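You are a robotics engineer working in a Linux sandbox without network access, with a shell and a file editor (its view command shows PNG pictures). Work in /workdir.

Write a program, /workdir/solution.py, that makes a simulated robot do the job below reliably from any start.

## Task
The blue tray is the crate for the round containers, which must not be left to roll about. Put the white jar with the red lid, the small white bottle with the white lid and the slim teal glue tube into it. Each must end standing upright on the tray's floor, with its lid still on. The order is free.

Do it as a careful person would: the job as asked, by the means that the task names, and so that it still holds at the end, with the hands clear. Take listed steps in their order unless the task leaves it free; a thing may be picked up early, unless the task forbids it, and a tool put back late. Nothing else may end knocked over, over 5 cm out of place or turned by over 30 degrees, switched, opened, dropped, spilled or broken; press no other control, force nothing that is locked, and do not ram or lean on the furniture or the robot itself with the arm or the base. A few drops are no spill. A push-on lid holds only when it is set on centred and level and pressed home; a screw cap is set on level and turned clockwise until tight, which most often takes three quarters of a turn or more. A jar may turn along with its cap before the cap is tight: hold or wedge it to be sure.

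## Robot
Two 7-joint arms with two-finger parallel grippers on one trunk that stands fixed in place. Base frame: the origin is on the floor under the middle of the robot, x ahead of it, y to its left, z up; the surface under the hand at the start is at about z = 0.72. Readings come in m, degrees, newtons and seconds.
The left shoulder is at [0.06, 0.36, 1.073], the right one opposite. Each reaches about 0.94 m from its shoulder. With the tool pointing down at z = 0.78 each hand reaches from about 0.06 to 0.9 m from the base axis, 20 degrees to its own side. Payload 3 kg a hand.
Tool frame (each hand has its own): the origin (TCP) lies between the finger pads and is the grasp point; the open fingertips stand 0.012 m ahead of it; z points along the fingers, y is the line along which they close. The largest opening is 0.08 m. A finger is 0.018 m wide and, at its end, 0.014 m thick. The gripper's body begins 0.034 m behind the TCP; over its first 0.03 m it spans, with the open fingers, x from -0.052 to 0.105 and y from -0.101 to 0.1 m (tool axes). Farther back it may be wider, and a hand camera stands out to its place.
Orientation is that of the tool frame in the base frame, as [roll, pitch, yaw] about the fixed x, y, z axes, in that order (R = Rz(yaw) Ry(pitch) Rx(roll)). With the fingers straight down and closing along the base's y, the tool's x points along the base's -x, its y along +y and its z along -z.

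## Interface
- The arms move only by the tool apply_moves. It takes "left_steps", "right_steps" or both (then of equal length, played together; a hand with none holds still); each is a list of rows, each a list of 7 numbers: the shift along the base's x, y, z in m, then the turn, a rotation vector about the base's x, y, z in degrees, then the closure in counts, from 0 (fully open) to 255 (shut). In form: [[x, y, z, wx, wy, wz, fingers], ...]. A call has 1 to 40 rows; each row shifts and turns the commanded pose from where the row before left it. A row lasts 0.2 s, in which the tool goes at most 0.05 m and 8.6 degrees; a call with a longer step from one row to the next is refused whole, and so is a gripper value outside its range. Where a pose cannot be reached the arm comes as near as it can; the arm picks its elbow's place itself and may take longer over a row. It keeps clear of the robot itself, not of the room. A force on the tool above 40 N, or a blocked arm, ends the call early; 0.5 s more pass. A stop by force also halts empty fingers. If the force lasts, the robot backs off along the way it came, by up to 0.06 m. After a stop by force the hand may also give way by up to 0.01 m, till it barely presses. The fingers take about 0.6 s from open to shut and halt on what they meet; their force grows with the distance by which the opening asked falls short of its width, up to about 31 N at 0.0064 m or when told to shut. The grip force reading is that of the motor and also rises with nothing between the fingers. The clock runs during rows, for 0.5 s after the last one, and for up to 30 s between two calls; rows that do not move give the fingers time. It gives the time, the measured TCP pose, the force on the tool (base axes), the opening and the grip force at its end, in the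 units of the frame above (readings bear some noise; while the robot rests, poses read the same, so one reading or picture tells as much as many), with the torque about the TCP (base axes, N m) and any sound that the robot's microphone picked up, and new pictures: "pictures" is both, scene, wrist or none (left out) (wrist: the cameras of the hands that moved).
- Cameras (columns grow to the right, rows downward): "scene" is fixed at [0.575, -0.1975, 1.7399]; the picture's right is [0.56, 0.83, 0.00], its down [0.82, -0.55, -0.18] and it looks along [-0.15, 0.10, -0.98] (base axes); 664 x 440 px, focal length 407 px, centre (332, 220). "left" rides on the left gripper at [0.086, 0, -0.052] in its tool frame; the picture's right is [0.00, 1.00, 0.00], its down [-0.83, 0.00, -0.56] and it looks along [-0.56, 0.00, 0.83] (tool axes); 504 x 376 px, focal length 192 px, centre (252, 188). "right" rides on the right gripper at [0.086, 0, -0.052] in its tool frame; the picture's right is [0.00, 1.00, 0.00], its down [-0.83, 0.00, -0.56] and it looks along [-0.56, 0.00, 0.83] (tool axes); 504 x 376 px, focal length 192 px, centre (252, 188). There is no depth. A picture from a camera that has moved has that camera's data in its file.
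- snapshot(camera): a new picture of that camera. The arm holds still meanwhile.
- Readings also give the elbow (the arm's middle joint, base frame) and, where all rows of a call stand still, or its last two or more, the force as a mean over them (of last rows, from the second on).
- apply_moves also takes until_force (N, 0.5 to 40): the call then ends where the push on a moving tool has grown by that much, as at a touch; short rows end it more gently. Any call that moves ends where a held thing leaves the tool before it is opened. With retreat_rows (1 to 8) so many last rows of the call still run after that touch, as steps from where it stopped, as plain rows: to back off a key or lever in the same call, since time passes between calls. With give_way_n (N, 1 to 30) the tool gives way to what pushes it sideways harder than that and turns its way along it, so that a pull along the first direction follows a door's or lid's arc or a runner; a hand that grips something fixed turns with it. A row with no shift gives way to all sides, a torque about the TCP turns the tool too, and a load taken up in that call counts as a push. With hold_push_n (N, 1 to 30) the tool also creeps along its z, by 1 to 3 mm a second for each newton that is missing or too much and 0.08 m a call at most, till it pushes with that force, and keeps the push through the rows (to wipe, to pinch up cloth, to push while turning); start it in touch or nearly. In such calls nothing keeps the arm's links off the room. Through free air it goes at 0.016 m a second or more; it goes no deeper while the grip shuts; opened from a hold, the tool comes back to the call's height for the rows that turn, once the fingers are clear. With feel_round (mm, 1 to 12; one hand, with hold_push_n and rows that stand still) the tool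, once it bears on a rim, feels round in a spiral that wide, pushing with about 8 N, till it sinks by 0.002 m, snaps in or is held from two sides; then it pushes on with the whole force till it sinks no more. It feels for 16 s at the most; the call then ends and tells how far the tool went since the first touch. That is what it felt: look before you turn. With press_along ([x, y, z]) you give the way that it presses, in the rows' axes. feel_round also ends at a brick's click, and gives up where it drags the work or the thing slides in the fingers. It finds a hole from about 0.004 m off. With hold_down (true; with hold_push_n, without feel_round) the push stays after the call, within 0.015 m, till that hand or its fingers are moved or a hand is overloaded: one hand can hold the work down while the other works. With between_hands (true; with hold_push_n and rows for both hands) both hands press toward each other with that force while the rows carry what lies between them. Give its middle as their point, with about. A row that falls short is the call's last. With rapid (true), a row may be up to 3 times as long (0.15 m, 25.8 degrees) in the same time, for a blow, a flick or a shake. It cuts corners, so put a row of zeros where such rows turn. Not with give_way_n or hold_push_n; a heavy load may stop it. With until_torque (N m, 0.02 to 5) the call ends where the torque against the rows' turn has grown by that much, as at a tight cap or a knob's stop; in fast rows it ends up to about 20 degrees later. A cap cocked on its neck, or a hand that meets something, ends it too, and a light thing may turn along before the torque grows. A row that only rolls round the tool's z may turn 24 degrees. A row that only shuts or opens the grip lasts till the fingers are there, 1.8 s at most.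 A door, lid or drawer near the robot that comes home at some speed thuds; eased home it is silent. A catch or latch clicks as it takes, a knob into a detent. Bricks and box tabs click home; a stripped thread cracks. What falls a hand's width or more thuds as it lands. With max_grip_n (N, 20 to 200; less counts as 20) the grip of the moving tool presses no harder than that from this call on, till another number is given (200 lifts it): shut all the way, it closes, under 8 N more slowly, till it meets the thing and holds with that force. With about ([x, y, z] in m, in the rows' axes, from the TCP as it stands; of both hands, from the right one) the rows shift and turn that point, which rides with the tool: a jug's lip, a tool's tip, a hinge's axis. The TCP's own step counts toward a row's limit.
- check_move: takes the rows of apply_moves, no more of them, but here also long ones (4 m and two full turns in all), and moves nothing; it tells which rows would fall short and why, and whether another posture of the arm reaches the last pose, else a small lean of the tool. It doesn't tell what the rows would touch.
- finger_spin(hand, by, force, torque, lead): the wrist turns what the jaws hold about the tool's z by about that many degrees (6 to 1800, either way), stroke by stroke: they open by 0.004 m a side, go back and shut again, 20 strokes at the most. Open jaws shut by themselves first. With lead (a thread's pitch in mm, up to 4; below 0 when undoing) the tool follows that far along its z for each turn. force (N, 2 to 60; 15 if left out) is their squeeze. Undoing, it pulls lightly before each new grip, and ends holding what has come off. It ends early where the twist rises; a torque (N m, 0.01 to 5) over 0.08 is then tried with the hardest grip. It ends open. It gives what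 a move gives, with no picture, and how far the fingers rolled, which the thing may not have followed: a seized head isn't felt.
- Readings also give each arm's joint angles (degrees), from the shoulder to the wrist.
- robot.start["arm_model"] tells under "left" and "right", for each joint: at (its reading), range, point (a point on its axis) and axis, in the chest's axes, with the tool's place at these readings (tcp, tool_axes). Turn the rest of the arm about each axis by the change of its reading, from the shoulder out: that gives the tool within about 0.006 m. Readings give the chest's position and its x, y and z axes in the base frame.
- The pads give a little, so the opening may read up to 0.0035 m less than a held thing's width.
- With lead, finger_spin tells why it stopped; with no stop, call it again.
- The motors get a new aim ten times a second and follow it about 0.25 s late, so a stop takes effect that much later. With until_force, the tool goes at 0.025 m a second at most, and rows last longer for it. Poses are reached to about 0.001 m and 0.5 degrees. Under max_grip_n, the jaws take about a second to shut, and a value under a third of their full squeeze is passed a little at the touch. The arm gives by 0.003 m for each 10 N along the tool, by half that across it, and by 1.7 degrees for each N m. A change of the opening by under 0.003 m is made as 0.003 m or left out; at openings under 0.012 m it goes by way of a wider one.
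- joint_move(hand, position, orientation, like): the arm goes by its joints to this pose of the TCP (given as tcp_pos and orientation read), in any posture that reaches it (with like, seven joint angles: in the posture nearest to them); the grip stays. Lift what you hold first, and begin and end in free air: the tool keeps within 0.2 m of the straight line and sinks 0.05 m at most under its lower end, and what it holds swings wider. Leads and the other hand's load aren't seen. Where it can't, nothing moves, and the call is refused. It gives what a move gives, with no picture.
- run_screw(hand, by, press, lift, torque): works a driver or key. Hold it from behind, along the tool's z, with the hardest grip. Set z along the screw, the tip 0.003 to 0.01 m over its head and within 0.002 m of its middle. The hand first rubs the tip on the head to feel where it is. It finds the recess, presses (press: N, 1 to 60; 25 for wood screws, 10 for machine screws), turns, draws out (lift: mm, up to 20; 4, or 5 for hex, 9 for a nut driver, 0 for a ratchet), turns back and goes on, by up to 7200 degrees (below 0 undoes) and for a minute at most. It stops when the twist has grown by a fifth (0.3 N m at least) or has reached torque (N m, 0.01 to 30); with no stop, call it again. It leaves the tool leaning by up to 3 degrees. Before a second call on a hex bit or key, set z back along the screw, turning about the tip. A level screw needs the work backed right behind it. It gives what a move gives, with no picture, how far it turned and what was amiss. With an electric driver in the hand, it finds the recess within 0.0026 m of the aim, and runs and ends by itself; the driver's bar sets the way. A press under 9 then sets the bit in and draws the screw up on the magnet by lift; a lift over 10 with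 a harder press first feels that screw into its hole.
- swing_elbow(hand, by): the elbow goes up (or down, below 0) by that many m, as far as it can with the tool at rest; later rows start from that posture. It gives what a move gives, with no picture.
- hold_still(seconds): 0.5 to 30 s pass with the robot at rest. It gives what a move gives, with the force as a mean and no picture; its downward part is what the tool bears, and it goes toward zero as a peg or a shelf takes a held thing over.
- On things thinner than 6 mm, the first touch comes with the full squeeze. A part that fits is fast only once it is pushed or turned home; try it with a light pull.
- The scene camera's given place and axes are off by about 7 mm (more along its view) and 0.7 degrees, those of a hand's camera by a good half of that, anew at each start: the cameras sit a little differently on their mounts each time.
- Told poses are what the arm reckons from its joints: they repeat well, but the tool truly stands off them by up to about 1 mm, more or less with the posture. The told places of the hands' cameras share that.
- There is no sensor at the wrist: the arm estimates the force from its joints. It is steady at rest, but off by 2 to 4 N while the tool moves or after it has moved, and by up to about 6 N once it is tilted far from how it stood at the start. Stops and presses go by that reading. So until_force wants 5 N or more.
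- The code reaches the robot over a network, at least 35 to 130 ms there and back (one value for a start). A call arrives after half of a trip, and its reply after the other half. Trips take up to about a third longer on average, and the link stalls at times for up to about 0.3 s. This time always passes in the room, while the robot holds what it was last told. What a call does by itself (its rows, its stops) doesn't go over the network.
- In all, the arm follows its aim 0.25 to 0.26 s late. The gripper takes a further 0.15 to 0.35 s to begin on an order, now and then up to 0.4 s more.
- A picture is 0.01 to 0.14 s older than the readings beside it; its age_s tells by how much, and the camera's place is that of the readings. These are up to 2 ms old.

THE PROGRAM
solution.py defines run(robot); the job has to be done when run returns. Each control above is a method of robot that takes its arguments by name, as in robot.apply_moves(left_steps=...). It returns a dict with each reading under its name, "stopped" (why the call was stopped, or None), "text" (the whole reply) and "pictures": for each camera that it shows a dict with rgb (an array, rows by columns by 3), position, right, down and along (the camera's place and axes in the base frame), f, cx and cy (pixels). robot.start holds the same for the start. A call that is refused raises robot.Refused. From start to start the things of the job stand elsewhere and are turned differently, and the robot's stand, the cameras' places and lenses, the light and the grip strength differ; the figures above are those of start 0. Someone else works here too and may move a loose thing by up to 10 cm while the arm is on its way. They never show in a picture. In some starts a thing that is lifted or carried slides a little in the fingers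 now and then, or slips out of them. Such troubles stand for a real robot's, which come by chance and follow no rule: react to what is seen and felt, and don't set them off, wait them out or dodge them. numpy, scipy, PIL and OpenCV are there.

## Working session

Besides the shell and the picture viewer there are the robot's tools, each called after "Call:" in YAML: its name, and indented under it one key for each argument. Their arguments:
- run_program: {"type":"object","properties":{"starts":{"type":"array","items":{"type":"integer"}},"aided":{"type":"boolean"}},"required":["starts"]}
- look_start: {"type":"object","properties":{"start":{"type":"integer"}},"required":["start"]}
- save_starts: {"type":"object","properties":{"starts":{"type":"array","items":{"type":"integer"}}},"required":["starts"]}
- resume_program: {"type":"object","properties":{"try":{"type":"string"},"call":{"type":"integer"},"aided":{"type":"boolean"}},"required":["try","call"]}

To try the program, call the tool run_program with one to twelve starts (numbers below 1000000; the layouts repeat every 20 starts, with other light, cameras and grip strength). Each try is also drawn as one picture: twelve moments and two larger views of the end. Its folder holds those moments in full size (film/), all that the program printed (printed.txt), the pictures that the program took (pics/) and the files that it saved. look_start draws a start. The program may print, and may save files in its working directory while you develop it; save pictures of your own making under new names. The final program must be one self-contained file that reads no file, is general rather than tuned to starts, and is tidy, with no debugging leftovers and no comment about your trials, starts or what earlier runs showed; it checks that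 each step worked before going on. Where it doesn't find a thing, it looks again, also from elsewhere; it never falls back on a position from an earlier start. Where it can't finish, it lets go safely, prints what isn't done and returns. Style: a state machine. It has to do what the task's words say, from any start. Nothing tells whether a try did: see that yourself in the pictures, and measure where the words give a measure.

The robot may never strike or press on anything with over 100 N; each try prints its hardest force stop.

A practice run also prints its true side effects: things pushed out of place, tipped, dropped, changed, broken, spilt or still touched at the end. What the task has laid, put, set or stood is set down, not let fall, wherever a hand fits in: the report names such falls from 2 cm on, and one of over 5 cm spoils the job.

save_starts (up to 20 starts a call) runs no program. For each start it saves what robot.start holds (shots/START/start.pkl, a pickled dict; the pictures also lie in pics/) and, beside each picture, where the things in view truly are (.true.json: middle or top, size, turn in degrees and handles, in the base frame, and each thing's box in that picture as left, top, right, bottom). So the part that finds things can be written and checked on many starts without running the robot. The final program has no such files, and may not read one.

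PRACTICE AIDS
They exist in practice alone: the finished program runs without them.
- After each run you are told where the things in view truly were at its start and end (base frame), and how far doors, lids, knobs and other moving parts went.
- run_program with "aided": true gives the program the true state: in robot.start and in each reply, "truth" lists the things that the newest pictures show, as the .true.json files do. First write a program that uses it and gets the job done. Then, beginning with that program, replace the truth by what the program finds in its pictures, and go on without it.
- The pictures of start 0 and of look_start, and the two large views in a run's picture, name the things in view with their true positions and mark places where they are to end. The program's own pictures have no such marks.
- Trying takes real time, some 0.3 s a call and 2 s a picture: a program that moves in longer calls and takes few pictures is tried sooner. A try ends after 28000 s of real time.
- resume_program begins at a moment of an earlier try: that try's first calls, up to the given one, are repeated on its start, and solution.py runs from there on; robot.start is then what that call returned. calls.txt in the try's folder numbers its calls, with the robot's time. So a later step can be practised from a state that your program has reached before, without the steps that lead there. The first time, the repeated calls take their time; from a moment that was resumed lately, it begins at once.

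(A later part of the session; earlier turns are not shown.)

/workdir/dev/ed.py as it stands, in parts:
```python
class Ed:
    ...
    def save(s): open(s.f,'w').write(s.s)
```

```bash
cd /workdir && sed -n 660,1000p dev/main.py; cat dev/tail.py; cat dev/stage_drop.py
```

```text
class State(Enum):
    PREPARE = auto()
    SURVEY = auto()
    PLAN = auto()
    APPROACH = auto()
    GRASP = auto()
    LIFT = auto()
    CARRY = auto()
    SET_DOWN = auto()
    RELEASE = auto()
    RECOVER = auto()
    PUT_BACK = auto()
    FINISH = auto()
    ENDED = auto()


@dataclass
class Move:
    """One container's way from where it is to a spot."""
    kind: Kind
    grasp: Pose
    opening: float
    spot: Pose           # the point that is to bear it, and the tool's yaw and tilt there
    later: tuple = ()    # the kinds that still need room in the tray after it


class Job:
    """The state machine: each state is the method of that name, which returns the next state."""

    def __init__(self, robot):
        self.robot, self.arm = robot, Arm(robot)
        self.bench_tint, self.mount_error = 0.0, np.zeros(3)
        self.bench, self.tray, self.bench_views = None, None, []
        self.things = {}    # where the latest survey saw each kind
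        self.move = None
        self.hold = None    # the held container as it was gripped, in tool axes
        self.slide = 0.0    # how far it has slid down since
        self.upset = set()  # the kinds that have fallen, and so may stand on their lids
        self.tries, self.misses = Counter(), Counter()
        self.surveys = self.troubles = 0

    def run(self):
        state = State.PREPARE
        while state is not State.ENDED and self.troubles < 2 * MOST_TROUBLES:
            try:
                state = getattr(self, state.name.lower())()
            except (Interrupted, self.robot.Refused) as trouble:
                print(f'{state.name.lower()} was interrupted: {trouble}')
                self.troubles += 1
                state = State.RECOVER
        for kind in self.waiting():
            print(f'Not done: the {kind.name} was not seen standing in the tray.')
        if not self.waiting():
            print('Done: all three containers stand in the tray.')

    # ---- what the states share

    def look(self, pose=None):
        if pose:
            self.arm.move(pose, within=0.02)
        return View(self.arm.picture(), self.bench_tint, self.mount_error)

    def others(self, *kinds):
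        return [thing for kind, thing in self.things.items() if kind not in kinds]

    def waiting(self):
        return [kind for kind in KINDS if kind not in self.things or not self.tray.holds(self.things[kind])]

    def find(self, views, kind, region):
        ends_differ = kind.lid_weight > 0 or views[-1].tcp[2] < TRAVEL_Z    # by colour, or by shape from close by
        return find_container(views, kind, self.bench, self.tray, region, ends_differ and kind in self.upset)

    def identify(self, views, sightings, region=(SHOULDER, REACH + 0.15)):
        """Enters each container that the views show better than so far, as (match, container)."""
        for kind in KINDS:
            if self.hold and kind is self.hold.kind:
                continue
            match, thing = self.find(views, kind, region)
            if match > sightings.get(kind, (FOUND,))[0]:
                sightings[kind] = match, thing
            if kind in sightings:
                for view in views:
                    view.hide(sightings[kind][1].shell(grow=0.002))
        self.things = {kind: thing for kind, (_, thing) in sightings.items()}

    def held(self, pose=None):
        """The held container with the tool at that pose, or where it is."""
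        pose = pose or self.arm.pose
        return self.hold.moved(pose.tcp - self.slide * UP, pose.tool)

    def gripping(self):
        return self.hold is not None and self.arm.gap > self.hold.kind.radius

    def check_hold(self, pose=None):
        """Measures how far the container has slid in the fingers, and gives the view of the rest."""
        view = self.look(pose)
        if not self.gripping():
            raise Interrupted(f'the {self.hold.kind.name} has left the fingers')
        match, slide = find_slide(view, self.hold.moved(view.tcp, view.tool))
        if match > FOUND / 2:
            self.slide = slide
        view.hide(self.held().shell(grow=0.003))
        return view

    def over_spot(self, z):
        """The pose that has the held container over its spot with its lowest point at z."""
        spot = self.move.spot
        thing = self.held(spot)
        return spot.shifted(at_height(spot.tcp - thing.middle, z - thing.bottom))

    def carrying_height(self):
        """A height for the held container that clears the rim and all that stands near its way."""
        move = self.move
        way = np.linspace(self.held().middle, move.spot.tcp, 50)
        swept = 0.4 if move.spot.tilt else move.kind.radius + 0.045
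        tops = [other.shell()[:, 2].max() for other in self.others(move.kind)
                if plan_distance(way, other.middle).min() < swept + other.kind.radius]
        return max([RIM_Z] + tops) + 0.035

    def spot_as_planned(self, view):
        """Whether the view from over the spot shows the tray unmoved and nothing on the spot."""
        for other in self.others(self.move.kind):
            view.hide(other.shell(grow=0.004))
        floor = view.sums(self.move.spot.tcp + at_height(CIRCLE * (self.move.kind.radius + 0.004), 0))
        return tray_is_there(view, self.tray) and floor[BLUE] >= 0.6 * floor[SEEN]

    def plan_fallen(self, kind):
        """A move that brings a fallen container nearer to standing upright, if there is one."""
        self.upset.add(kind)
        obstacles = self.others(kind) + [self.tray]
        ways = [way for way in fallen_moves(self.things[kind], obstacles) if self.arm.reaches(way[0])]
        if ways:
            grasp, opening, release = ways[self.misses[kind] % len(ways)]
            for point in bench_spots(kind, self.bench, obstacles, self.bench_views)[:15]:
                if all(self.arm.reaches(Pose(point + 0.03 * UP, *turn))
                       for turn in (release, (RIGHTING_YAW, -kind.lean))):
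                    return Move(kind, grasp, opening, Pose(point, *release))
        return None

    def plan_standing(self, kinds):
        """The first move of the order and the spots that leave the hand most room, if there is one."""
        staying, plans = self.others(*kinds), []
        for order in itertools.permutations(kinds):
            grasps = [plan_grasp(self.things[kind], self.others(*order[:count]) + [self.tray])
                      for count, kind in enumerate(order, 1)]
            cost, room, spot = plan_spots(order, self.tray, self.bench, staying)
            if min(room, grasps[0][1]) > LEAST_ROOM:
                move = Move(order[0], grasps[0][2], FULL_OPENING, spot, order[1:])
                plans.append((-cost - sum(grasp[0] for grasp in grasps), move))
        return best_of(plans)[1]

    # ---- the states

    def prepare(self):
        """Clears the left arm away, calibrates the hand camera and finds the bench and the tray."""
        self.arm.park_left()
        views = []
        for y in (0.08, -0.04, 0.02, -0.10):
            views.append(self.look(Pose(np.array([0.44, y, 1.0]), 0.0, np.radians(30))))
            error = find_mount_error(views) if len(views) > 1 else None
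            if error is not None:
                self.mount_error = self.mount_error + error
                break
        self.bench_tint = find_bench_tint(views)
        for place in LOOKOUTS:
            view = self.look(Pose(np.array(place)))
            self.bench = self.bench or find_bench(view)
            match, tray = find_tray([view], self.bench)
            if match > FOUND:
                self.tray = tray
                return State.SURVEY
        print('The blue tray was not found.')
        return State.FINISH

    def survey(self):
        """Finds everything afresh, from pairs of views: over the tray first, then over the bench."""
        self.surveys += 1
        self.things, self.bench_views = {}, []
        self.arm.rise(TRAVEL_Z + 0.07)
        outward = self.tray.centre - (0.04, 0) - SHOULDER
        middle = SHOULDER + outward * min(1, 0.69 / np.linalg.norm(outward))
        places = [at_height(middle + (0, side), TRAVEL_Z + 0.07) for side in (0.05, -0.05)] + list(LOOKOUTS)
        sightings, best_tray, views = {}, (FOUND, None), []
        for place in places:
            views.append((self.check_hold if self.hold else self.look)(Pose(np.array(place))))
            if len(views) > 1:
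                self.identify(views[-2:], sightings)
                best_tray = best_of([best_tray, find_tray(views[-2:], self.bench)])
                self.tray = best_tray[1] or self.tray
            if best_tray[1] and not self.waiting():
                return State.FINISH
            if best_tray[1] and len(views) >= 4 and len(sightings) + bool(self.hold) == len(KINDS):
                break
        self.bench_views = views[2:]
        return State.PLAN if best_tray[1] and self.surveys < MOST_SURVEYS else State.FINISH

    def plan(self):
        """Chooses the next move, or a new spot for the container that is already in the hand."""
        if self.hold:
            order = (self.move.kind,) + self.move.later
            _, room, self.move.spot = plan_spots(order, self.tray, self.bench, self.others(*order))
            for_tray = self.held(Pose(np.zeros(3))).upright
            return State.CARRY if for_tray and room > LEAST_ROOM else State.PUT_BACK
        kinds = [kind for kind in self.waiting() if kind in self.things and self.tries[kind] < MOST_TRIES]
        standing = [kind for kind in kinds if self.things[kind].upright]
        moves = itertools.chain((self.plan_fallen(kind) for kind in kinds if kind not in standing),
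                                (self.plan_standing(some) for count in range(len(standing), 0, -1)
                                 for some in itertools.combinations(standing, count)))
        self.move = next(filter(None, moves), None)
        if not self.move:
            return State.FINISH
        self.tries[self.move.kind] += 1
        return State.APPROACH

    def approach(self):
        """Comes over the container and makes sure from two heights that all is as planned."""
        move, planned = self.move, self.things[self.move.kind]
        above = Pose(move.grasp.tcp, move.grasp.yaw)
        views = [self.look(above.at_height(TRAVEL_Z + 0.02))]
        if self.find(views, move.kind, (planned.middle, 0.04))[0] < 0.8 * FOUND:
            return State.SURVEY
        views.append(self.look(above.shifted(0.065 * UP)))
        self.identify(views, {each.kind: (FOUND, each) for each in self.others(move.kind)}, (planned.middle, 0.15))
        if move.kind not in self.things:
            return State.SURVEY
        thing = self.things[move.kind]
        if plan_distance(thing.middle, planned.middle) > 0.02 or thing.axis @ planned.axis < 0.85:
            return State.PLAN
        swing = np.arcsin(np.cross(planned.axis, thing.axis)[2])
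        move.grasp = Pose(thing.grip_point, move.grasp.yaw + swing, move.grasp.tilt)
        room = min(hand_room(move.grasp, move.opening, each) for each in self.others(move.kind) + [self.tray])
        return State.GRASP if room > 0 else State.PLAN

    def grasp(self):
        """Feels its way down round the container, looks once more, and shuts the fingers."""
        move, thing = self.move, self.things[self.move.kind]
        self.misses[move.kind] += 1
        self.arm.set_opening(move.opening)
        self.arm.move(move.grasp.at_height(self.arm.pose.tcp[2]), within=0.0015)
        if self.arm.feel(move.grasp, 0.005) and self.arm.pose.tcp[2] > move.grasp.tcp[2] + 0.004:
            raise Interrupted('the hand met something on the way down')
        if thing.upright and not stands_there(self.look(), thing):
            raise Interrupted(f'the {move.kind.name} is not between the fingers')
        self.arm.set_opening(0)
        if abs(self.arm.gap - 2 * move.kind.radius) > 0.006:
            self.arm.set_opening(move.opening)
            raise Interrupted(f'the grip is not as wide as the {move.kind.name}')
        self.misses[move.kind] -= 1
        move.grasp = self.arm.pose
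        centred = np.diag([1, 0, 1]) @ move.grasp.tool.T
        self.hold, self.slide = thing.moved(-centred @ move.grasp.tcp, centred), 0.0
        del self.things[move.kind]
        return State.LIFT

    def lift(self):
        """Lifts the container to carrying height, making up for any slide in the fingers."""
        for _ in range(3):
            self.arm.move(self.arm.pose.shifted(UP * (self.carrying_height() - self.held().bottom)), 0.02)
            self.check_hold()
            if self.held().bottom > self.carrying_height() - 0.006:
                break
        return State.CARRY

    def carry(self):
        """Brings it over its spot, and makes sure that it is still held and the spot still free."""
        self.arm.move(self.over_spot(max(self.carrying_height(), self.held().bottom)), 0.03)
        view = self.check_hold()
        in_tray = self.tray.room(self.move.spot.tcp) > 0
        return State.SURVEY if in_tray and not self.spot_as_planned(view) else State.SET_DOWN

    def set_down(self):
        """Lowers it till it touches, which has to be at the height of what is to bear it."""
        z = self.move.spot.tcp[2]
        self.arm.move(self.over_spot(self.held().bottom), within=0.0015)
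        if not (self.arm.feel(self.over_spot(z + 0.008), 0.005) or self.arm.feel(self.over_spot(z - 0.035), 0.002)):
            raise Interrupted('nothing was felt under the container')
        if not self.gripping() or self.held().bottom > z + 0.006:
            self.check_hold()
        if self.held().bottom > z + 0.014:
            raise Interrupted('the container touched down too high')
        return State.RELEASE

    def release(self):
        """Opens just enough, and draws the fingers off along their length."""
        self.arm.set_opening(self.hold.kind.narrow_opening)
        self.hold = None
        self.arm.move(self.arm.pose.shifted(-0.045 * self.arm.pose.tool[:, 2]), 0.01)
        self.arm.rise()
        self.arm.set_opening(FULL_OPENING)
        return State.SURVEY

    def recover(self):
        """Gets clear after a trouble, and starts again from what is then seen."""
        if not self.gripping():
            if self.hold:
                self.upset.add(self.hold.kind)
            self.hold = None
            self.arm.rise()
            self.arm.set_opening(FULL_OPENING)
        if self.troubles >= MOST_TROUBLES:
            return State.FINISH
        return State.SURVEY if self.tray else State.PREPARE

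    def put_back(self):
        """Sets the held container down again where it was taken from."""
        self.arm.rise(TRAVEL_Z + 0.07)
        self.arm.move(self.move.grasp.at_height(self.arm.pose.tcp[2]))
        if not self.arm.feel(self.move.grasp.shifted(-0.01 * UP), 0.003):
            raise Interrupted('nothing was felt under the container')
        return State.RELEASE

    def finish(self):
        """Leaves the hands empty and clear of everything."""
        if self.hold:
            return State.PUT_BACK
        self.arm.rise(TRAVEL_Z + 0.07)
        self.arm.move(Pose(np.array(RIGHT_REST)), within=0.02)
        return State.ENDED


def run(robot):
    Job(robot).run()


# ======== development logging
import pickle as _pk, traceback as _tb, time as _time
_LOG = []; _T = {}
def _say(*a):
    open('out.txt', 'a').write(' '.join(str(x) for x in a) + '\n')
class _Proxy:
    def __init__(s, r): s._r = r; s.start = r.start; s.Refused = r.Refused; s.state = ''
    def __getattr__(s, n):
        f = getattr(s._r, n)
        def g(*a, **k):
            rep = f(*a, **k)
            if 'right_tcp_pos' in rep:
                if rep.get('pictures'):
                    for t in rep.get('truth') or []:
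                        if 'centre' in t: _T[t['name']] = t
                    _LOG.append((s.state, dict(rep), dict(_T)))
                _say('   ', '#%d' % (len(_LOG) - 1) if rep.get('pictures') else '', n[:5], len(k.get('right_steps', [])), 't', rep['time'], rep['right_tcp_pos'], rep['right_orientation'], 'gap', rep['right_finger_gap'], 'F', rep['right_contact_force'], (rep.get('stopped') or '')[:110], [x for x in rep['text'].split('\n') if x.startswith('heard')] or '')
                if rep.get('pictures') and _T:
                    _say('        truth', [(m[:4], _T[m]['centre'], _T[m]['tilt']) for m in ('bead pot', 'glue stick', 'pill bottle', 'sorting tray') if m in _T])
            return rep
        return g
def _wrap_fn(name):
    f = globals()[name]
    def g(*a, **k):
        r = f(*a, **k)
        if name == 'find_mount_error': _say('      mount', r)
        elif name == 'find_bench': _say('      bench', r)
        elif name == 'plan_spots': _say('      spots', [k.name for k in a[0]], round(r[0], 3), round(float(r[1]), 4), np.round(r[2].tcp, 3), round(float(np.degrees(r[2].yaw))))
        elif name == 'find_slide': _say('      slide', a[1].kind.name, round(float(r[0]), 2), round(float(r[1]), 4))
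        elif name == 'find_tray': _say('      tray', round(float(r[0]), 2), r[1] and (np.round(r[1].centre, 4), round(float(np.degrees(r[1].yaw)), 1)))
        else: _say('     ', name[5:12], a[1].name, round(float(r[0]), 2), r[1] and (np.round(r[1].foot, 4), np.round(r[1].axis, 2)))
        return r
    globals()[name] = g
for _n in ('find_container', 'find_slide', 'find_tray', 'find_bench', 'find_mount_error', 'plan_spots'): _wrap_fn(_n)
def _wrap_state(name):
    f = getattr(Job, name)
    def g(self):
        self.robot.state = name + (' ' + self.move.kind.name if self.move else ''); _say(self.robot.state.upper())
        try: return f(self)
        except Interrupted as e: _say('  !!', e); raise
    setattr(Job, name, g)
for _s in State:
    if hasattr(Job, _s.name.lower()): _wrap_state(_s.name.lower())
_sap = Job.spot_as_planned
def _spot(self, view):
    r = _sap(self, view)
    m, p = climb(lambda place: tray_match(view, Tray(place[:2], place[2] / 0.1)), at_height(self.tray.centre, self.tray.yaw * 0.1), 0.01)
    f = view.sums(self.move.spot.tcp + at_height(CIRCLE * (self.move.kind.radius + 0.004), 0))
    _say('      spotcheck', r, round(float(tray_match(view, self.tray)), 2), round(float(m), 2), np.round((p[:2] - self.tray.centre) * 1000), round(float(f[BLUE] / (f[SEEN] + 1)), 2), round(float(f[SEEN])))
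    return r
Job.spot_as_planned = _spot
def run(robot):
    try:
        job = Job(_Proxy(robot))
        globals().get('_before', lambda j: None)(job)
        job.run()
    except Exception:
        _say(_tb.format_exc()); raise
    finally:
        _pk.dump(_LOG, open('log.pkl', 'wb'))


# ======== staged drops (development only)
def _before(job):
    seed = int(job.robot.start['pictures']['scene']['rgb'].sum()) % 100003
    rng = np.random.default_rng(seed)
    todo = {KINDS[rng.choice(_KINDS)]: rng.uniform(*_RANGE)}
    _say('      staged', {k.name: round(v, 2) for k, v in todo.items()})
    real = Job.carry
    def carry(self):
        if self.hold.kind in todo:
            share = min(1, max(0, todo.pop(self.hold.kind)))
            a, b = self.arm.pose, self.over_spot(max(self.carrying_height(), self.held().bottom))
            self.arm.move(Pose(a.tcp + share * (b.tcp - a.tcp), a.yaw + share * (b.yaw - a.yaw), 0), 0.03)
            a = self.arm.pose; z = a.tcp[2] - self.held().bottom + BENCH_Z + _H
            self.arm.move(Pose(at_height(a.tcp, z), a.yaw, rng.choice([-1, 1]) * _TILT), 0.03)
            _say('  !! staged drop', self.hold.kind.name, round(share, 2))
            self.arm.set_opening(self.hold.kind.narrow_opening); self.arm.set_opening(0)
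        return real(self)
    Job.carry = carry
```

```bash
cd /workdir && cp dev/main.py solution.py && python -c "import ast;ast.parse(open('solution.py').read())" && echo ok
```

```text
ok
```

Call:
run_program:
  starts: [100,101,102,103,104,105,106,107,108,109]
  aided: false

```text
start 100: the program ran to its end; ended at 164 s after 99 calls; force stops 0; side effects: none; picture: runs/014_start100/film.png
truly, at the start (base frame, m): bead pot middle [0.431, 0.087, 0.754], turned -90.0 degrees; sorting tray top [0.621, -0.219, 0.724], turned -68.0 degrees; pill bottle middle [0.431, -0.063, 0.745], turned -90.0 degrees; glue stick middle [0.302, -0.222, 0.768], turned 74.0 degrees; bead pot lid middle [0.431, 0.087, 0.785], turned -90.0 degrees; pill bottle lid middle [0.431, -0.063, 0.767], turned -90.0 degrees; kitchen scale tare button middle [0.614, -0.02, 0.739], slid to -0.0 (shut 0.0, open 0.002); clip box middle [0.605, 0.178, 0.733], turned -10.0 degrees; kitchen scale middle [0.7, 0.035, 0.729], turned -90.0 degrees; long toy block middle [0.63, 0.26, 0.735], turned -65.0 degrees; sorting tray middle [0.621, -0.219, 0.74], turned -68.0 degrees; checker board middle [0.775, 0.25, 0.725], turned -86.0 degrees
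truly, at the end (base frame, m): bead pot middle [0.672, -0.199, 0.758], turned -90.0 degrees; sorting tray top [0.621, -0.219, 0.724], turned -68.0 degrees; pill bottle middle [0.556, -0.248, 0.749], turned -46.0 degrees; glue stick middle [0.595, -0.197, 0.772], turned 96.0 degrees; pill bottle lid middle [0.556, -0.248, 0.771], turned -46.0 degrees; bead pot lid middle [0.672, -0.199, 0.789], turned -90.0 degrees; sorting tray middle [0.621, -0.219, 0.74], turned -68.0 degrees
truly, parts that move: kitchen scale tare button slides from 0 (shut) to 2 (open) mm: -0 at the start, -0 to -0 on the way, -0 at the end; CLR button slides from 0 (shut) to 2 (open) mm: -0 at the start, -0 to -0 on the way, -0 at the end; CAL button slides from 0 (shut) to 2 (open) mm: -0 at the start, -0 to -0 on the way, -0 at the end; console power switch turns from -22 (shut) to 22 (open) degrees: -22 at the start, -22 to -22 on the way, -22 at the end
Done: all three containers stand in the tray.

start 101: the program ran to its end; ended at 162 s after 99 calls; force stops 0; side effects: none; picture: runs/014_start101/film.png
truly, at the start (base frame, m): bead pot middle [0.381, 0.087, 0.754], turned -90.0 degrees; sorting tray top [0.625, -0.203, 0.724], turned -99.0 degrees; pill bottle middle [0.381, -0.063, 0.745], turned -90.0 degrees; glue stick middle [0.447, -0.004, 0.768], turned -18.0 degrees; bead pot lid middle [0.381, 0.087, 0.785], turned -90.0 degrees; sorting tray middle [0.625, -0.203, 0.74], turned -99.0 degrees; clip box middle [0.555, 0.178, 0.733], turned -10.0 degrees; pill bottle lid middle [0.381, -0.063, 0.767], turned -90.0 degrees; long toy block middle [0.58, 0.26, 0.735], turned -65.0 degrees; kitchen scale tare button middle [0.564, -0.02,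 0.739], slid to -0.0 (shut 0.0, open 0.002); kitchen scale middle [0.65, 0.035, 0.729], turned -90.0 degrees; checker board middle [0.725, 0.25, 0.725], turned -86.0 degrees; CAL button middle [0.872, 0.13, 0.771], slid to -0.0 (shut 0.0, open 0.002); camera console plug middle [0.893, -0.235, 0.786], turned -90.0 degrees; SCAN button middle [0.872, 0.18, 0.771], slid to -0.0 (shut 0.0, open 0.002); CLR button middle [0.872, 0.08, 0.771], slid to -0.0 (shut 0.0, open 0.002)
truly, at the end (base frame, m): bead pot middle [0.679, -0.21, 0.758], turned -45.0 degrees; sorting tray top [0.625, -0.203, 0.724], turned -99.0 degrees; pill bottle middle [0.556, -0.19, 0.749], turned -134.0 degrees; glue stick middle [0.605, -0.232, 0.772], turned -31.0 degrees; pill bottle lid middle [0.556, -0.19, 0.771], turned -134.0 degrees; bead pot lid middle [0.679, -0.21, 0.789], turned -45.0 degrees; sorting tray middle [0.625, -0.203, 0.74], turned -99.0 degrees; kitchen scale tare button middle [0.564, -0.02, 0.739], slid to -0.0 (shut 0.0, open 0.002)
truly, parts that move: kitchen scale tare button slides from 0 (shut) to 2 (open) mm: -0 at the start, -0 to -0 on the way, -0 at the end; CAL button slides from 0 (shut) to 2 (open) mm: -0 at the start, -0 to -0 on the way, -0 at the end; SCAN button slides from 0 (shut) to 2 (open) mm: -0 at the start, -0 to -0 on the way, -0 at the end; CLR button slides from 0 (shut) to 2 (open) mm: -0 at the start, -0 to -0 on the way, -0 at the end; console power switch turns from -22 (shut) to 22 (open) degrees: -22 at the start, -22 to -22 on the way, -22 at the end
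Done: all three containers stand in the tray.

start 102: the program ran to its end; ended at 172 s after 99 calls; force stops 0; side effects: none; picture: runs/014_start102/film.png
truly, at the start (base frame, m): bead pot middle [0.481, 0.187, 0.754], turned -90.0 degrees; sorting tray top [0.67, -0.123, 0.724], turned -164.0 degrees; pill bottle middle [0.481, 0.037, 0.745], turned -90.0 degrees; glue stick middle [0.538, 0.068, 0.768], turned -43.0 degrees; bead pot lid middle [0.481, 0.187, 0.785], turned -90.0 degrees; sorting tray middle [0.67, -0.123, 0.74], turned -164.0 degrees; pill bottle lid middle [0.481, 0.037, 0.767], turned -90.0 degrees; clip box middle [0.655, 0.278, 0.733], turned -10.0 degrees; kitchen scale tare button middle [0.664, 0.08, 0.739], slid to -0.0 (shut 0.0, open 0.002); long toy block middle [0.68, 0.36, 0.735], turned -65.0 degrees; kitchen scale middle [0.75, 0.135, 0.729], turned -90.0 degrees
truly, at the end (base frame, m): bead pot middle [0.691, -0.091, 0.758], turned -45.0 degrees; sorting tray top [0.67, -0.123, 0.724], turned -164.0 degrees; pill bottle middle [0.653, -0.193, 0.749], turned 14.0 degrees; glue stick middle [0.605, -0.067, 0.772], turned -77.0 degrees; pill bottle lid middle [0.653, -0.193, 0.771], turned 14.0 degrees; bead pot lid middle [0.691, -0.091, 0.789], turned -45.0 degrees
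truly, parts that move: kitchen scale tare button slides from 0 (shut) to 2 (open) mm: -0 at the start, -0 to -0 on the way, -0 at the end; CLR button slides from 0 (shut) to 2 (open) mm: -0 at the start, -0 to -0 on the way, -0 at the end; CAL button slides from 0 (shut) to 2 (open) mm: -0 at the start, -0 to -0 on the way, -0 at the end; console power switch turns from -22 (shut) to 22 (open) degrees: -22 at the start, -22 to -22 on the way, -22 at the end
Done: all three containers stand in the tray.

start 103: the program ran to its end; ended at 213 s after 122 calls; force stops 0; side effects: none; picture: runs/014_start103/film.png
truly, at the start (base frame, m): bead pot middle [0.481, 0.087, 0.754], turned -90.0 degrees; sorting tray top [0.805, -0.244, 0.724], turned -88.0 degrees; pill bottle middle [0.481, -0.063, 0.745], turned -90.0 degrees; glue stick middle [0.577, -0.118, 0.768], turned -13.0 degrees; bead pot lid middle [0.481, 0.087, 0.785], turned -90.0 degrees; clip box middle [0.655, 0.178, 0.733], turned -10.0 degrees; pill bottle lid middle [0.481, -0.063, 0.767], turned -90.0 degrees; long toy block middle [0.68, 0.26, 0.735], turned -65.0 degrees; kitchen scale tare button middle [0.664, -0.02, 0.739], slid to -0.0 (shut 0.0, open 0.002); kitchen scale middle [0.75, 0.035, 0.729], turned -90.0 degrees; checker board middle [0.825, 0.25, 0.725], turned -86.0 degrees
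truly, at the end (base frame, m): bead pot middle [0.838, -0.242, 0.758], turned -82.0 degrees; sorting tray top [0.805, -0.244, 0.724], turned -88.0 degrees; pill bottle middle [0.727, -0.249, 0.749], turned -72.0 degrees; glue stick middle [0.772, -0.206, 0.772], turned 12.0 degrees; pill bottle lid middle [0.727, -0.249, 0.771], turned -72.0 degrees
truly, parts that move: kitchen scale tare button slides from 0 (shut) to 2 (open) mm: -0 at the start, -0 to -0 on the way, -0 at the end; CLR button slides from 0 (shut) to 2 (open) mm: -0 at the start, -0 to -0 on the way, -0 at the end; CAL button slides from 0 (shut) to 2 (open) mm: -0 at the start, -0 to -0 on the way, -0 at the end; console power switch turns from -22 (shut) to 22 (open) degrees: -22 at the start, -22 to -22 on the way, -22 at the end; SCAN button slides from 0 (shut) to 2 (open) mm: -0 at the start, -0 to -0 on the way, -0 at the end
lift was interrupted: stopped in row 5 (right hand): the held thing left the tool; the commanded pose is now the measured one
Done: all three containers stand in the tray.

start 104: the program ran to its end; ended at 169 s after 101 calls; force stops 0; side effects: none; picture: runs/014_start104/film.png
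truly, at the start (base frame, m): bead pot middle [0.431, 0.137, 0.754], turned -90.0 degrees; sorting tray top [0.591, -0.176, 0.724], turned 171.0 degrees; pill bottle middle [0.431, -0.013, 0.745], turned -90.0 degrees; glue stick middle [0.405, 0.033, 0.768], turned -85.0 degrees; bead pot lid middle [0.431, 0.137, 0.785], turned -90.0 degrees; clip box middle [0.605, 0.228, 0.733], turned -10.0 degrees; sorting tray middle [0.591, -0.176, 0.74], turned 171.0 degrees; long toy block middle [0.63, 0.31, 0.735], turned -65.0 degrees; pill bottle lid middle [0.431, -0.013, 0.767], turned -90.0 degrees; kitchen scale tare button middle [0.614, 0.03, 0.739], slid to -0.0 (shut 0.0, open 0.002); kitchen scale middle [0.7, 0.085, 0.729], turned -90.0 degrees; checker board middle [0.775, 0.3, 0.725], turned -86.0 degrees; SCAN button middle [0.922, 0.23, 0.771], slid to -0.0 (shut 0.0, open 0.002); CAL button middle [0.922, 0.18, 0.771], slid to -0.0 (shut 0.0, open 0.002)
truly, at the end (base frame, m): bead pot middle [0.576, -0.232, 0.758], turned -9.0 degrees; sorting tray top [0.591, -0.176, 0.724], turned 171.0 degrees; pill bottle middle [0.549, -0.143, 0.749], turned -81.0 degrees; glue stick middle [0.638, -0.144, 0.772], turned 177.0 degrees; bead pot lid middle [0.576, -0.232, 0.789], turned -9.0 degrees; pill bottle lid middle [0.549, -0.143, 0.771], turned -81.0 degrees; sorting tray middle [0.591, -0.176, 0.74], turned 171.0 degrees
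truly, parts that move: kitchen scale tare button slides from 0 (shut) to 2 (open) mm: -0 at the start, -0 to -0 on the way, -0 at the end; SCAN button slides from 0 (shut) to 2 (open) mm: -0 at the start, -0 to -0 on the way, -0 at the end; CAL button slides from 0 (shut) to 2 (open) mm: -0 at the start, -0 to -0 on the way, -0 at the end; console power switch turns from -22 (shut) to 22 (open) degrees: -22 at the start, -22 to -22 on the way, -22 at the end; CLR button slides from 0 (shut) to 2 (open) mm: -0 at the start, -0 to -0 on the way, -0 at the end
Done: all three containers stand in the tray.

start 105: the program ran to its end; ended at 172 s after 99 calls; force stops 0; side effects: none; picture: runs/014_start105/film.png
truly, at the start (base frame, m): bead pot middle [0.431, 0.137, 0.754], turned -90.0 degrees; sorting tray top [0.786, -0.153, 0.724], turned 175.0 degrees; pill bottle middle [0.431, -0.013, 0.745], turned -90.0 degrees; glue stick middle [0.348, -0.135, 0.768], turned 120.0 degrees; bead pot lid middle [0.431, 0.137, 0.785], turned -90.0 degrees; kitchen scale tare button middle [0.614, 0.03, 0.739], slid to -0.0 (shut 0.0, open 0.002); kitchen scale middle [0.7, 0.085, 0.729], turned -90.0 degrees; clip box middle [0.605, 0.228, 0.733], turned -10.0 degrees; pill bottle lid middle [0.431, -0.013, 0.767], turned -90.0 degrees; long toy block middle [0.63, 0.31, 0.735], turned -65.0 degrees; checker board middle [0.775, 0.3, 0.725], turned -86.0 degrees; sorting tray middle [0.786, -0.153, 0.74], turned 175.0 degrees; CLR button middle [0.922, 0.13, 0.771], slid to -0.0 (shut 0.0, open 0.002); console power switch middle [0.931, 0.055, 0.792], turned to -22.0 degrees (shut -22.0, open 22.0); CAL button middle [0.922, 0.18, 0.771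], slid to -0.0 (shut 0.0, open 0.002); SCAN button middle [0.922, 0.23, 0.771], slid to -0.0 (shut 0.0, open 0.002)
truly, at the end (base frame, m): bead pot middle [0.776, -0.209, 0.758], turned -3.0 degrees; sorting tray top [0.786, -0.153, 0.724], turned 175.0 degrees; pill bottle middle [0.797, -0.127, 0.749], turned -144.0 degrees; glue stick middle [0.741, -0.096, 0.772], turned 111.0 degrees
truly, parts that move: kitchen scale tare button slides from 0 (shut) to 2 (open) mm: -0 at the start, -0 to -0 on the way, -0 at the end; CLR button slides from 0 (shut) to 2 (open) mm: -0 at the start, -0 to -0 on the way, -0 at the end; console power switch turns from -22 (shut) to 22 (open) degrees: -22 at the start, -22 to -22 on the way, -22 at the end; CAL button slides from 0 (shut) to 2 (open) mm: -0 at the start, -0 to -0 on the way, -0 at the end; SCAN button slides from 0 (shut) to 2 (open) mm: -0 at the start, -0 to -0 on the way, -0 at the end
Done: all three containers stand in the tray.

start 106: the program ran to its end; ended at 205 s after 121 calls; force stops 0; side effects: none; picture: runs/014_start106/film.png
truly, at the start (base frame, m): bead pot middle [0.481, 0.137, 0.754], turned -90.0 degrees; sorting tray top [0.769, -0.175, 0.724], turned -73.0 degrees; pill bottle middle [0.481, -0.013, 0.745], turned -90.0 degrees; glue stick middle [0.448, -0.248, 0.768], turned 67.0 degrees; bead pot lid middle [0.481, 0.137, 0.785], turned -90.0 degrees; pill bottle lid middle [0.481, -0.013, 0.767], turned -90.0 degrees; kitchen scale tare button middle [0.664, 0.03, 0.739], slid to -0.0 (shut 0.0, open 0.002); clip box middle [0.655, 0.228, 0.733], turned -10.0 degrees; kitchen scale middle [0.75, 0.085, 0.729], turned -90.0 degrees; long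 toy block middle [0.68, 0.31, 0.735], turned -65.0 degrees; sorting tray middle [0.769, -0.175, 0.74], turned -73.0 degrees
truly, at the end (base frame, m): bead pot middle [0.807, -0.16, 0.758], turned -96.0 degrees; sorting tray top [0.769, -0.175, 0.724], turned -73.0 degrees; pill bottle middle [0.729, -0.149, 0.749], turned 166.0 degrees; glue stick middle [0.714, -0.226, 0.772], turned 115.0 degrees
truly, parts that move: kitchen scale tare button slides from 0 (shut) to 2 (open) mm: -0 at the start, -0 to -0 on the way, -0 at the end; CLR button slides from 0 (shut) to 2 (open) mm: -0 at the start, -0 to -0 on the way, -0 at the end; CAL button slides from 0 (shut) to 2 (open) mm: -0 at the start, -0 to -0 on the way, -0 at the end; console power switch turns from -22 (shut) to 22 (open) degrees: -22 at the start, -22 to -22 on the way, -22 at the end; SCAN button slides from 0 (shut) to 2 (open) mm: -0 at the start, -0 to -0 on the way, -0 at the end
lift was interrupted: stopped in row 4 (right hand): the held thing left the tool; the commanded pose is now the measured one
survey was interrupted: the jar has left the fingers
Done: all three containers stand in the tray.

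start 107: the program ran to its end; ended at 173 s after 99 calls; force stops 0; side effects: none; picture: runs/014_start107/film.png
truly, at the start (base frame, m): bead pot middle [0.481, 0.187, 0.754], turned -90.0 degrees; sorting tray top [0.805, -0.129, 0.724], turned -95.0 degrees; pill bottle middle [0.481, 0.037, 0.745], turned -90.0 degrees; glue stick middle [0.386, -0.167, 0.768], turned -124.0 degrees; bead pot lid middle [0.481, 0.187, 0.785], turned -90.0 degrees; pill bottle lid middle [0.481, 0.037, 0.767], turned -90.0 degrees; kitchen scale tare button middle [0.664, 0.08, 0.739], slid to -0.0 (shut 0.0, open 0.002); clip box middle [0.655, 0.278, 0.733], turned -10.0 degrees; kitchen scale middle [0.75, 0.135, 0.729], turned -90.0 degrees; sorting tray middle [0.805, -0.129, 0.74], turned -95.0 degrees; long toy block middle [0.68, 0.36, 0.735], turned -65.0 degrees
truly, at the end (base frame, m): bead pot middle [0.78, -0.096, 0.758], turned -166.0 degrees; sorting tray top [0.805, -0.129, 0.724], turned -95.0 degrees; pill bottle middle [0.805, -0.171, 0.749], turned -60.0 degrees; glue stick middle [0.73, -0.168, 0.772], turned -86.0 degrees
truly, parts that move: kitchen scale tare button slides from 0 (shut) to 2 (open) mm: -0 at the start, -0 to -0 on the way, -0 at the end; console power switch turns from -22 (shut) to 22 (open) degrees: -22 at the start, -22 to -22 on the way, -22 at the end; CLR button slides from 0 (shut) to 2 (open) mm: -0 at the start, -0 to -0 on the way, -0 at the end; CAL button slides from 0 (shut) to 2 (open) mm: -0 at the start, -0 to -0 on the way, -0 at the end; SCAN button slides from 0 (shut) to 2 (open) mm: -0 at the start, -0 to -0 on the way, -0 at the end
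Done: all three containers stand in the tray.

start 108: the program ran to its end; ended at 178 s after 103 calls; force stops 0; side effects: none; picture: runs/014_start108/film.png
truly, at the start (base frame, m): bead pot middle [0.431, 0.087, 0.754], turned -90.0 degrees; sorting tray top [0.685, -0.205, 0.724], turned -89.0 degrees; pill bottle middle [0.431, -0.063, 0.745], turned -90.0 degrees; glue stick middle [0.384, -0.045, 0.768], turned 158.0 degrees; clip box middle [0.605, 0.178, 0.733], turned -10.0 degrees; kitchen scale middle [0.7, 0.035, 0.729], turned -90.0 degrees; long toy block middle [0.63, 0.26, 0.735], turned -65.0 degrees; kitchen scale tare button middle [0.614, -0.02, 0.739], slid to -0.0 (shut 0.0, open 0.002); checker board middle [0.775, 0.25, 0.725], turned -86.0 degrees; bead pot lid middle [0.431, 0.087, 0.785], turned -90.0 degrees; CAL button middle [0.922, 0.13, 0.771], slid to -0.0 (shut 0.0, open 0.002); SCAN button middle [0.922, 0.18, 0.771], slid to -0.0 (shut 0.0, open 0.002); CLR button middle [0.922, 0.08, 0.771], slid to -0.0 (shut 0.0, open 0.002); console power switch middle [0.931, 0.005, 0.792], turned to -22.0 degrees (shut -22.0, open 22.0); sorting tray middle [0.685, -0.205, 0.74], turned -89.0 degrees; pill bottle lid middle [0.431, -0.063, 0.767], turned -90.0 degrees
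truly, at the end (base frame, m): bead pot middle [0.623, -0.21, 0.758], turned -106.0 degrees; sorting tray top [0.685, -0.205, 0.724], turned -89.0 degrees; pill bottle middle [0.693, -0.253, 0.749], turned -69.0 degrees; glue stick middle [0.745, -0.164, 0.772], turned 174.0 degrees; bead pot lid middle [0.623, -0.21, 0.789], turned -106.0 degrees; pill bottle lid middle [0.693, -0.253, 0.771], turned -69.0 degrees; sorting tray middle [0.685, -0.205, 0.74], turned -89.0 degrees
truly, parts that move: kitchen scale tare button slides from 0 (shut) to 2 (open) mm: -0 at the start, -0 to -0 on the way, -0 at the end; CAL button slides from 0 (shut) to 2 (open) mm: -0 at the start, -0 to -0 on the way, -0 at the end; SCAN button slides from 0 (shut) to 2 (open) mm: -0 at the start, -0 to -0 on the way, -0 at the end; CLR button slides from 0 (shut) to 2 (open) mm: -0 at the start, -0 to -0 on the way, -0 at the end; console power switch turns from -22 (shut) to 22 (open) degrees: -22 at the start, -22 to -22 on the way, -22 at the end
Done: all three containers stand in the tray.

start 109: the program ran to its end; ended at 161 s after 99 calls; force stops 0; side effects: none; picture: runs/014_start109/film.png
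truly, at the start (base frame, m): bead pot middle [0.431, 0.137, 0.754], turned -90.0 degrees; sorting tray top [0.592, -0.169, 0.724], turned 95.0 degrees; pill bottle middle [0.431, -0.013, 0.745], turned -90.0 degrees; glue stick middle [0.417, -0.066, 0.768], turned 66.0 degrees; clip box middle [0.605, 0.228, 0.733], turned -10.0 degrees; kitchen scale middle [0.7, 0.085, 0.729], turned -90.0 degrees; bead pot lid middle [0.431, 0.137, 0.785], turned -90.0 degrees; kitchen scale tare button middle [0.614, 0.03, 0.739], slid to -0.0 (shut 0.0, open 0.002); long toy block middle [0.63, 0.31, 0.735], turned -65.0 degrees; checker board middle [0.775, 0.3, 0.725], turned -86.0 degrees; pill bottle lid middle [0.431, -0.013, 0.767], turned -90.0 degrees; CAL button middle [0.922, 0.18, 0.771], slid to -0.0 (shut 0.0, open 0.002); CLR button middle [0.922, 0.13, 0.771], slid to -0.0 (shut 0.0, open 0.002); SCAN button middle [0.922, 0.23, 0.771], slid to -0.0 (shut 0.0, open 0.002); sorting tray middle [0.592, -0.169, 0.74], turned 95.0 degrees; console power switch middle [0.931, 0.055, 0.792], turned to -22.0 degrees (shut -22.0, open 22.0)
truly, at the end (base frame, m): bead pot middle [0.648, -0.171, 0.758], turned -93.0 degrees; sorting tray top [0.592, -0.169, 0.724], turned 95.0 degrees; pill bottle middle [0.522, -0.177, 0.749], turned -26.0 degrees; glue stick middle [0.597, -0.118, 0.772], turned -32.0 degrees; pill bottle lid middle [0.522, -0.177, 0.771], turned -26.0 degrees; bead pot lid middle [0.648, -0.171, 0.789], turned -93.0 degrees; sorting tray middle [0.592, -0.169, 0.74], turned 95.0 degrees
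truly, parts that move: kitchen scale tare button slides from 0 (shut) to 2 (open) mm: -0 at the start, -0 to -0 on the way, -0 at the end; CAL button slides from 0 (shut) to 2 (open) mm: -0 at the start, -0 to -0 on the way, -0 at the end; CLR button slides from 0 (shut) to 2 (open) mm: -0 at the start, -0 to -0 on the way, -0 at the end; SCAN button slides from 0 (shut) to 2 (open) mm: -0 at the start, -0 to -0 on the way, -0 at the end; console power switch turns from -22 (shut) to 22 (open) degrees: -22 at the start, -22 to -22 on the way, -22 at the end
Done: all three containers stand in the tray.
```

View /workdir/runs/014_start106/film.png

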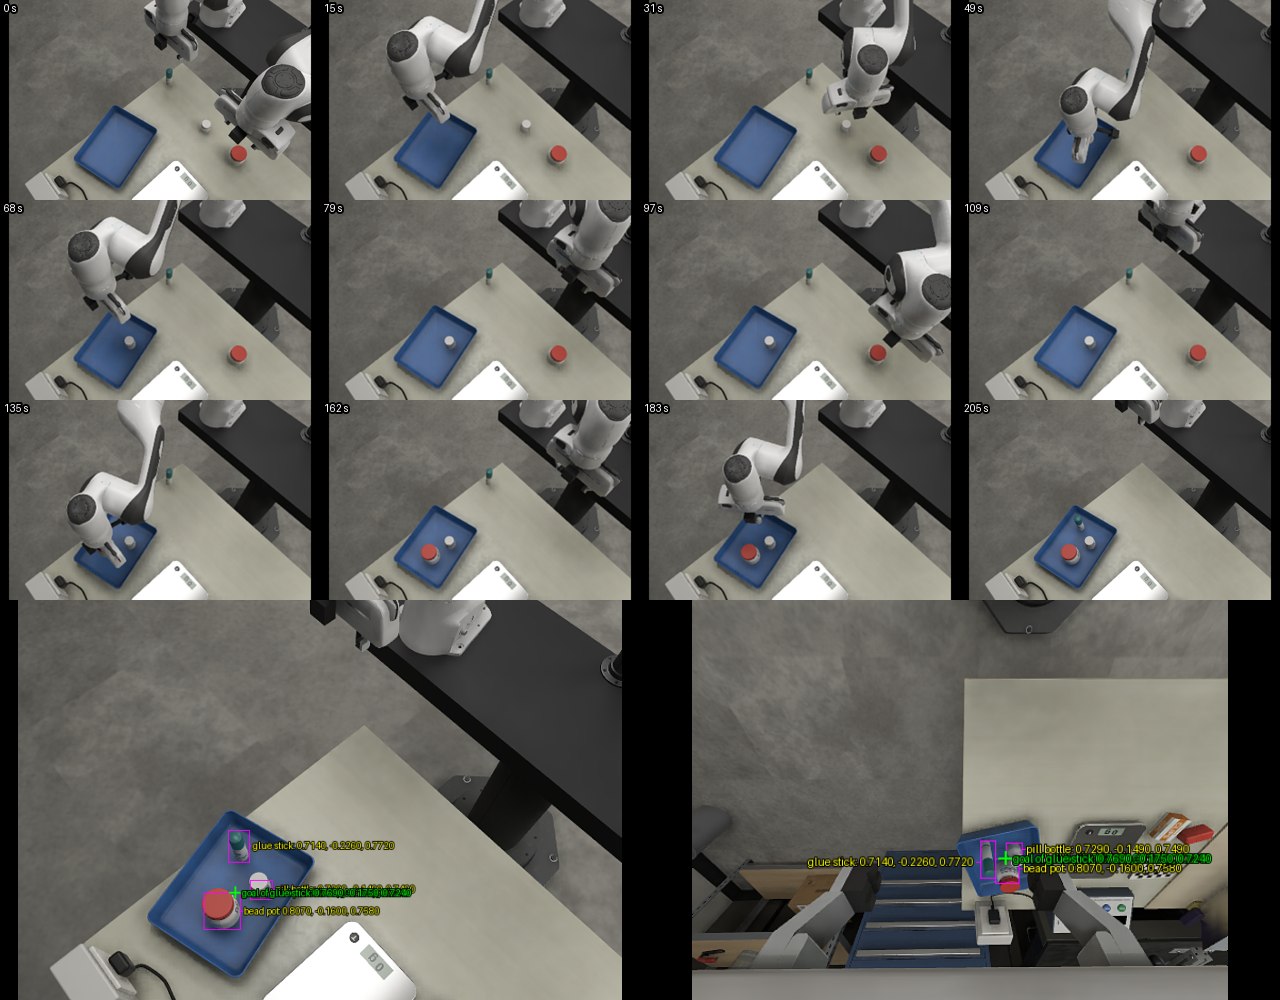

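```bash
cd /workdir && ls runs/014_start106 && cut -c1-220 runs/014_start106/calls.txt | sed -n 1,130p | grep -n "" | sed -n 18,75p; cat runs/014_start106/printed.txt
```

```text
calls.txt
film
film.png
pics
printed.txt
solution.py
18:18 33.1 s apply_moves
19:19 33.9 s apply_moves
20:20 36.3 s apply_moves
21:21 37.0 s apply_moves
22:22 40.4 s apply_moves
23:23 41.1 s apply_moves
24:24 43.2 s apply_moves
25:25 44.6 s apply_moves
26:26 45.4 s apply_moves
27:27 49.1 s apply_moves
28:28 49.9 s apply_moves
29:29 50.7 s apply_moves
30:30 54.0 s apply_moves
31:31 56.0 s apply_moves
32:32 57.3 s apply_moves
33:33 58.9 s apply_moves
34:34 60.2 s apply_moves
35:35 61.6 s apply_moves
36:36 62.8 s apply_moves
37:37 64.9 s apply_moves
38:38 65.7 s apply_moves
39:39 67.7 s apply_moves
40:40 69.2 s apply_moves
41:41 73.7 s apply_moves
42:42 75.3 s apply_moves
43:43 78.6 s apply_moves
44:44 79.3 s apply_moves
45:45 82.5 s apply_moves
46:46 83.2 s apply_moves
47:47 84.6 s apply_moves
48:48 85.3 s apply_moves
49:49 87.2 s apply_moves
50:50 88.0 s apply_moves
51:51 91.3 s apply_moves
52:52 92.1 s apply_moves
53:53 94.0 s apply_moves
54:54 95.2 s apply_moves
55:55 96.9 s apply_moves
56:56 99.5 s apply_moves
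57:57 100.2 s apply_moves
58:58 102.0 s apply_moves
59:59 102.8 s apply_moves
60:60 103.5 s apply_moves
61:61 104.7 s apply_moves
62:62 105.5 s apply_moves
63:63 109.3 s apply_moves
64:64 110.1 s apply_moves
65:65 113.5 s apply_moves
66:66 114.3 s apply_moves
67:67 117.7 s apply_moves
68:68 118.5 s apply_moves
69:69 119.9 s apply_moves
70:70 120.6 s apply_moves
71:71 122.6 s apply_moves
72:72 123.4 s apply_moves
73:73 126.8 s apply_moves
74:74 127.5 s apply_moves
75:75 129.4 s apply_moves
lift was interrupted: stopped in row 4 (right hand): the held thing left the tool; the commanded pose is now the measured one
survey was interrupted: the jar has left the fingers
Done: all three containers stand in the tray.
```

```bash
cd /workdir && for s in 59 60 64; do echo "=== $s"; tail -n 45 runs/013_start$s/out.txt | grep -v "apply" | cut -c1-200 | tail -n 14; done
```

```text
=== 59
      contain bottle 0.82 (array([ 0.7522, -0.1827,  0.724 ]), array([0., 0., 1.]))
      tray 0.65 (array([ 0.7438, -0.1202]), 92.3)
        truth [('bead', [0.702, -0.105, 0.758], 0), ('glue', [0.69, -0.196, 0.737], 90), ('pill', [0.753, -0.181, 0.749], 0), ('sort', [0.723, -0.145, 0.74], 0)]
      contain jar 0.44 (array([ 0.7043, -0.1055,  0.724 ]), array([0., 0., 1.]))
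      contain glue tube 0.39 (array([ 0.6613, -0.2346,  0.7363]), array([0.66, 0.75, 0.  ]))
      contain bottle 0.47 (array([0.685 , 0.0622, 0.7385]), array([-0.91,  0.41, -0.  ]))
      tray 0.85 (array([ 0.7207, -0.147 ]), 182.5)
        truth [('bead', [0.702, -0.105, 0.758], 0), ('glue', [0.69, -0.196, 0.737], 90), ('pill', [0.753, -0.181, 0.749], 0), ('sort', [0.723, -0.145, 0.74], 0)]
      contain jar 0.43 (array([ 0.705 , -0.1086,  0.724 ]), array([0., 0., 1.]))
      contain glue tube 0.4 (array([ 0.6622, -0.2364,  0.7363]), array([0.68, 0.74, 0.  ]))
      contain bottle 0.48 (array([0.658 , 0.2092, 0.7385]), array([-0.14, -0.99, -0.  ]))
      tray 0.79 (array([ 0.7284, -0.1475]), 181.9)
PLAN GLUE TUBE
FINISH
=== 60
      contain bottle 0.81 (array([ 0.5517, -0.2433,  0.724 ]), array([0., 0., 1.]))
      tray 0.97 (array([ 0.6191, -0.219 ]), 112.2)
        truth [('bead', [0.669, -0.193, 0.758], 0), ('glue', [0.648, -0.282, 0.736], 90), ('pill', [0.553, -0.243, 0.749], 0), ('sort', [0.621, -0.219, 0.74], 0)]
      contain jar 0.4 (array([ 0.6707, -0.194 ,  0.724 ]), array([0., 0., 1.]))
      contain glue tube 0.37 (array([ 0.5986, -0.2813,  0.7363]), array([1.  , 0.02, 0.  ]))
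      contain bottle 0.46 (array([ 0.6255, -0.0477,  0.7385]), array([-0.56,  0.83, -0.  ]))
      tray 0.94 (array([ 0.62  , -0.2193]), 112.4)
        truth [('bead', [0.669, -0.193, 0.758], 0), ('glue', [0.648, -0.282, 0.736], 90), ('pill', [0.553, -0.243, 0.749], 0), ('sort', [0.621, -0.219, 0.74], 0)]
      contain jar 0.36 (array([0.6758, 0.2782, 0.75  ]), array([-0.88, -0.47,  0.  ]))
      contain glue tube 0.42 (array([ 0.6197, -0.2181,  0.7363]), array([ 0.71, -0.7 ,  0.  ]))
      contain bottle 0.48 (array([0.6103, 0.1139, 0.7385]), array([-0.15, -0.99, -0.  ]))
      tray 0.89 (array([ 0.6198, -0.2217]), 112.2)
PLAN GLUE TUBE
FINISH
=== 64
      contain bottle 0.81 (array([ 0.5526, -0.154 ,  0.724 ]), array([0., 0., 1.]))
      tray 0.96 (array([ 0.5897, -0.1766]), 170.5)
        truth [('bead', [0.612, -0.207, 0.758], 0), ('glue', [0.631, -0.092, 0.737], 90), ('pill', [0.553, -0.155, 0.749], 0), ('sort', [0.592, -0.176, 0.74], 0)]
      contain jar 0.39 (array([ 0.6128, -0.2063,  0.724 ]), array([0., 0., 1.]))
      contain glue tube 0.39 (array([ 0.5852, -0.0916,  0.7363]), array([1.  , 0.09, 0.  ]))
      contain bottle 0.47 (array([0.5902, 0.1372, 0.7385]), array([0.95, 0.31, 0.  ]))
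      tray 0.92 (array([ 0.5904, -0.1766]), 170.6)
        truth [('bead', [0.612, -0.207, 0.758], 0), ('glue', [0.631, -0.092, 0.737], 90), ('pill', [0.553, -0.155, 0.749], 0), ('sort', [0.592, -0.176, 0.74], 0)]
      contain jar 0.38 (array([0.677 , 0.3269, 0.75  ]), array([-0.91, -0.4 ,  0.  ]))
      contain glue tube 0.38 (array([ 0.5841, -0.0904,  0.7363]), array([1.  , 0.04, 0.  ]))
      contain bottle 0.43 (array([ 0.5544, -0.1542,  0.724 ]), array([0., 0., 1.]))
      tray 0.89 (array([ 0.5964, -0.1775]), 170.4)
PLAN JAR
FINISH
```

```bash
cd /workdir && cat dev/mont.py; cat dev/br.sh; python - <<'E'
from PIL import Image
ims=[Image.open(f'runs/013_start{s}/film.png').crop((18,600,622,1000)) for s in (59,60,64)]
W=Image.new('RGB',(604*2,800))
for i,m in enumerate(ims): W.paste(m,((i%2)*604,(i//2)*400))
W.save('dev/a.png')
E
```

```text
import pickle, sys
from PIL import Image, ImageDraw
log=pickle.load(open(sys.argv[1]+'/log.pkl','rb'))
idx=[int(a) for a in sys.argv[3:]]
W=Image.new('RGB',(504*3,376*((len(idx)+2)//3)))
for j,i in enumerate(idx):
    tag,rep,T=log[i]
    im=Image.fromarray(rep['pictures']['right']['rgb']); ImageDraw.Draw(im).text((5,5),f'{i} {tag}',fill=(255,0,0))
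    W.paste(im,(504*(j%3),376*(j//3)))
W.save(sys.argv[2])
python dev/brief.py "$@" | sed 's/, /,/g; s/0\././g' | awk '/^==/{delete s} {k=$0; gsub(/#[0-9]+/,"",k); sub(/\| seen.*/,"",k); if(!(k in s)) print; s[k]=1}' | cut -c1-230
```

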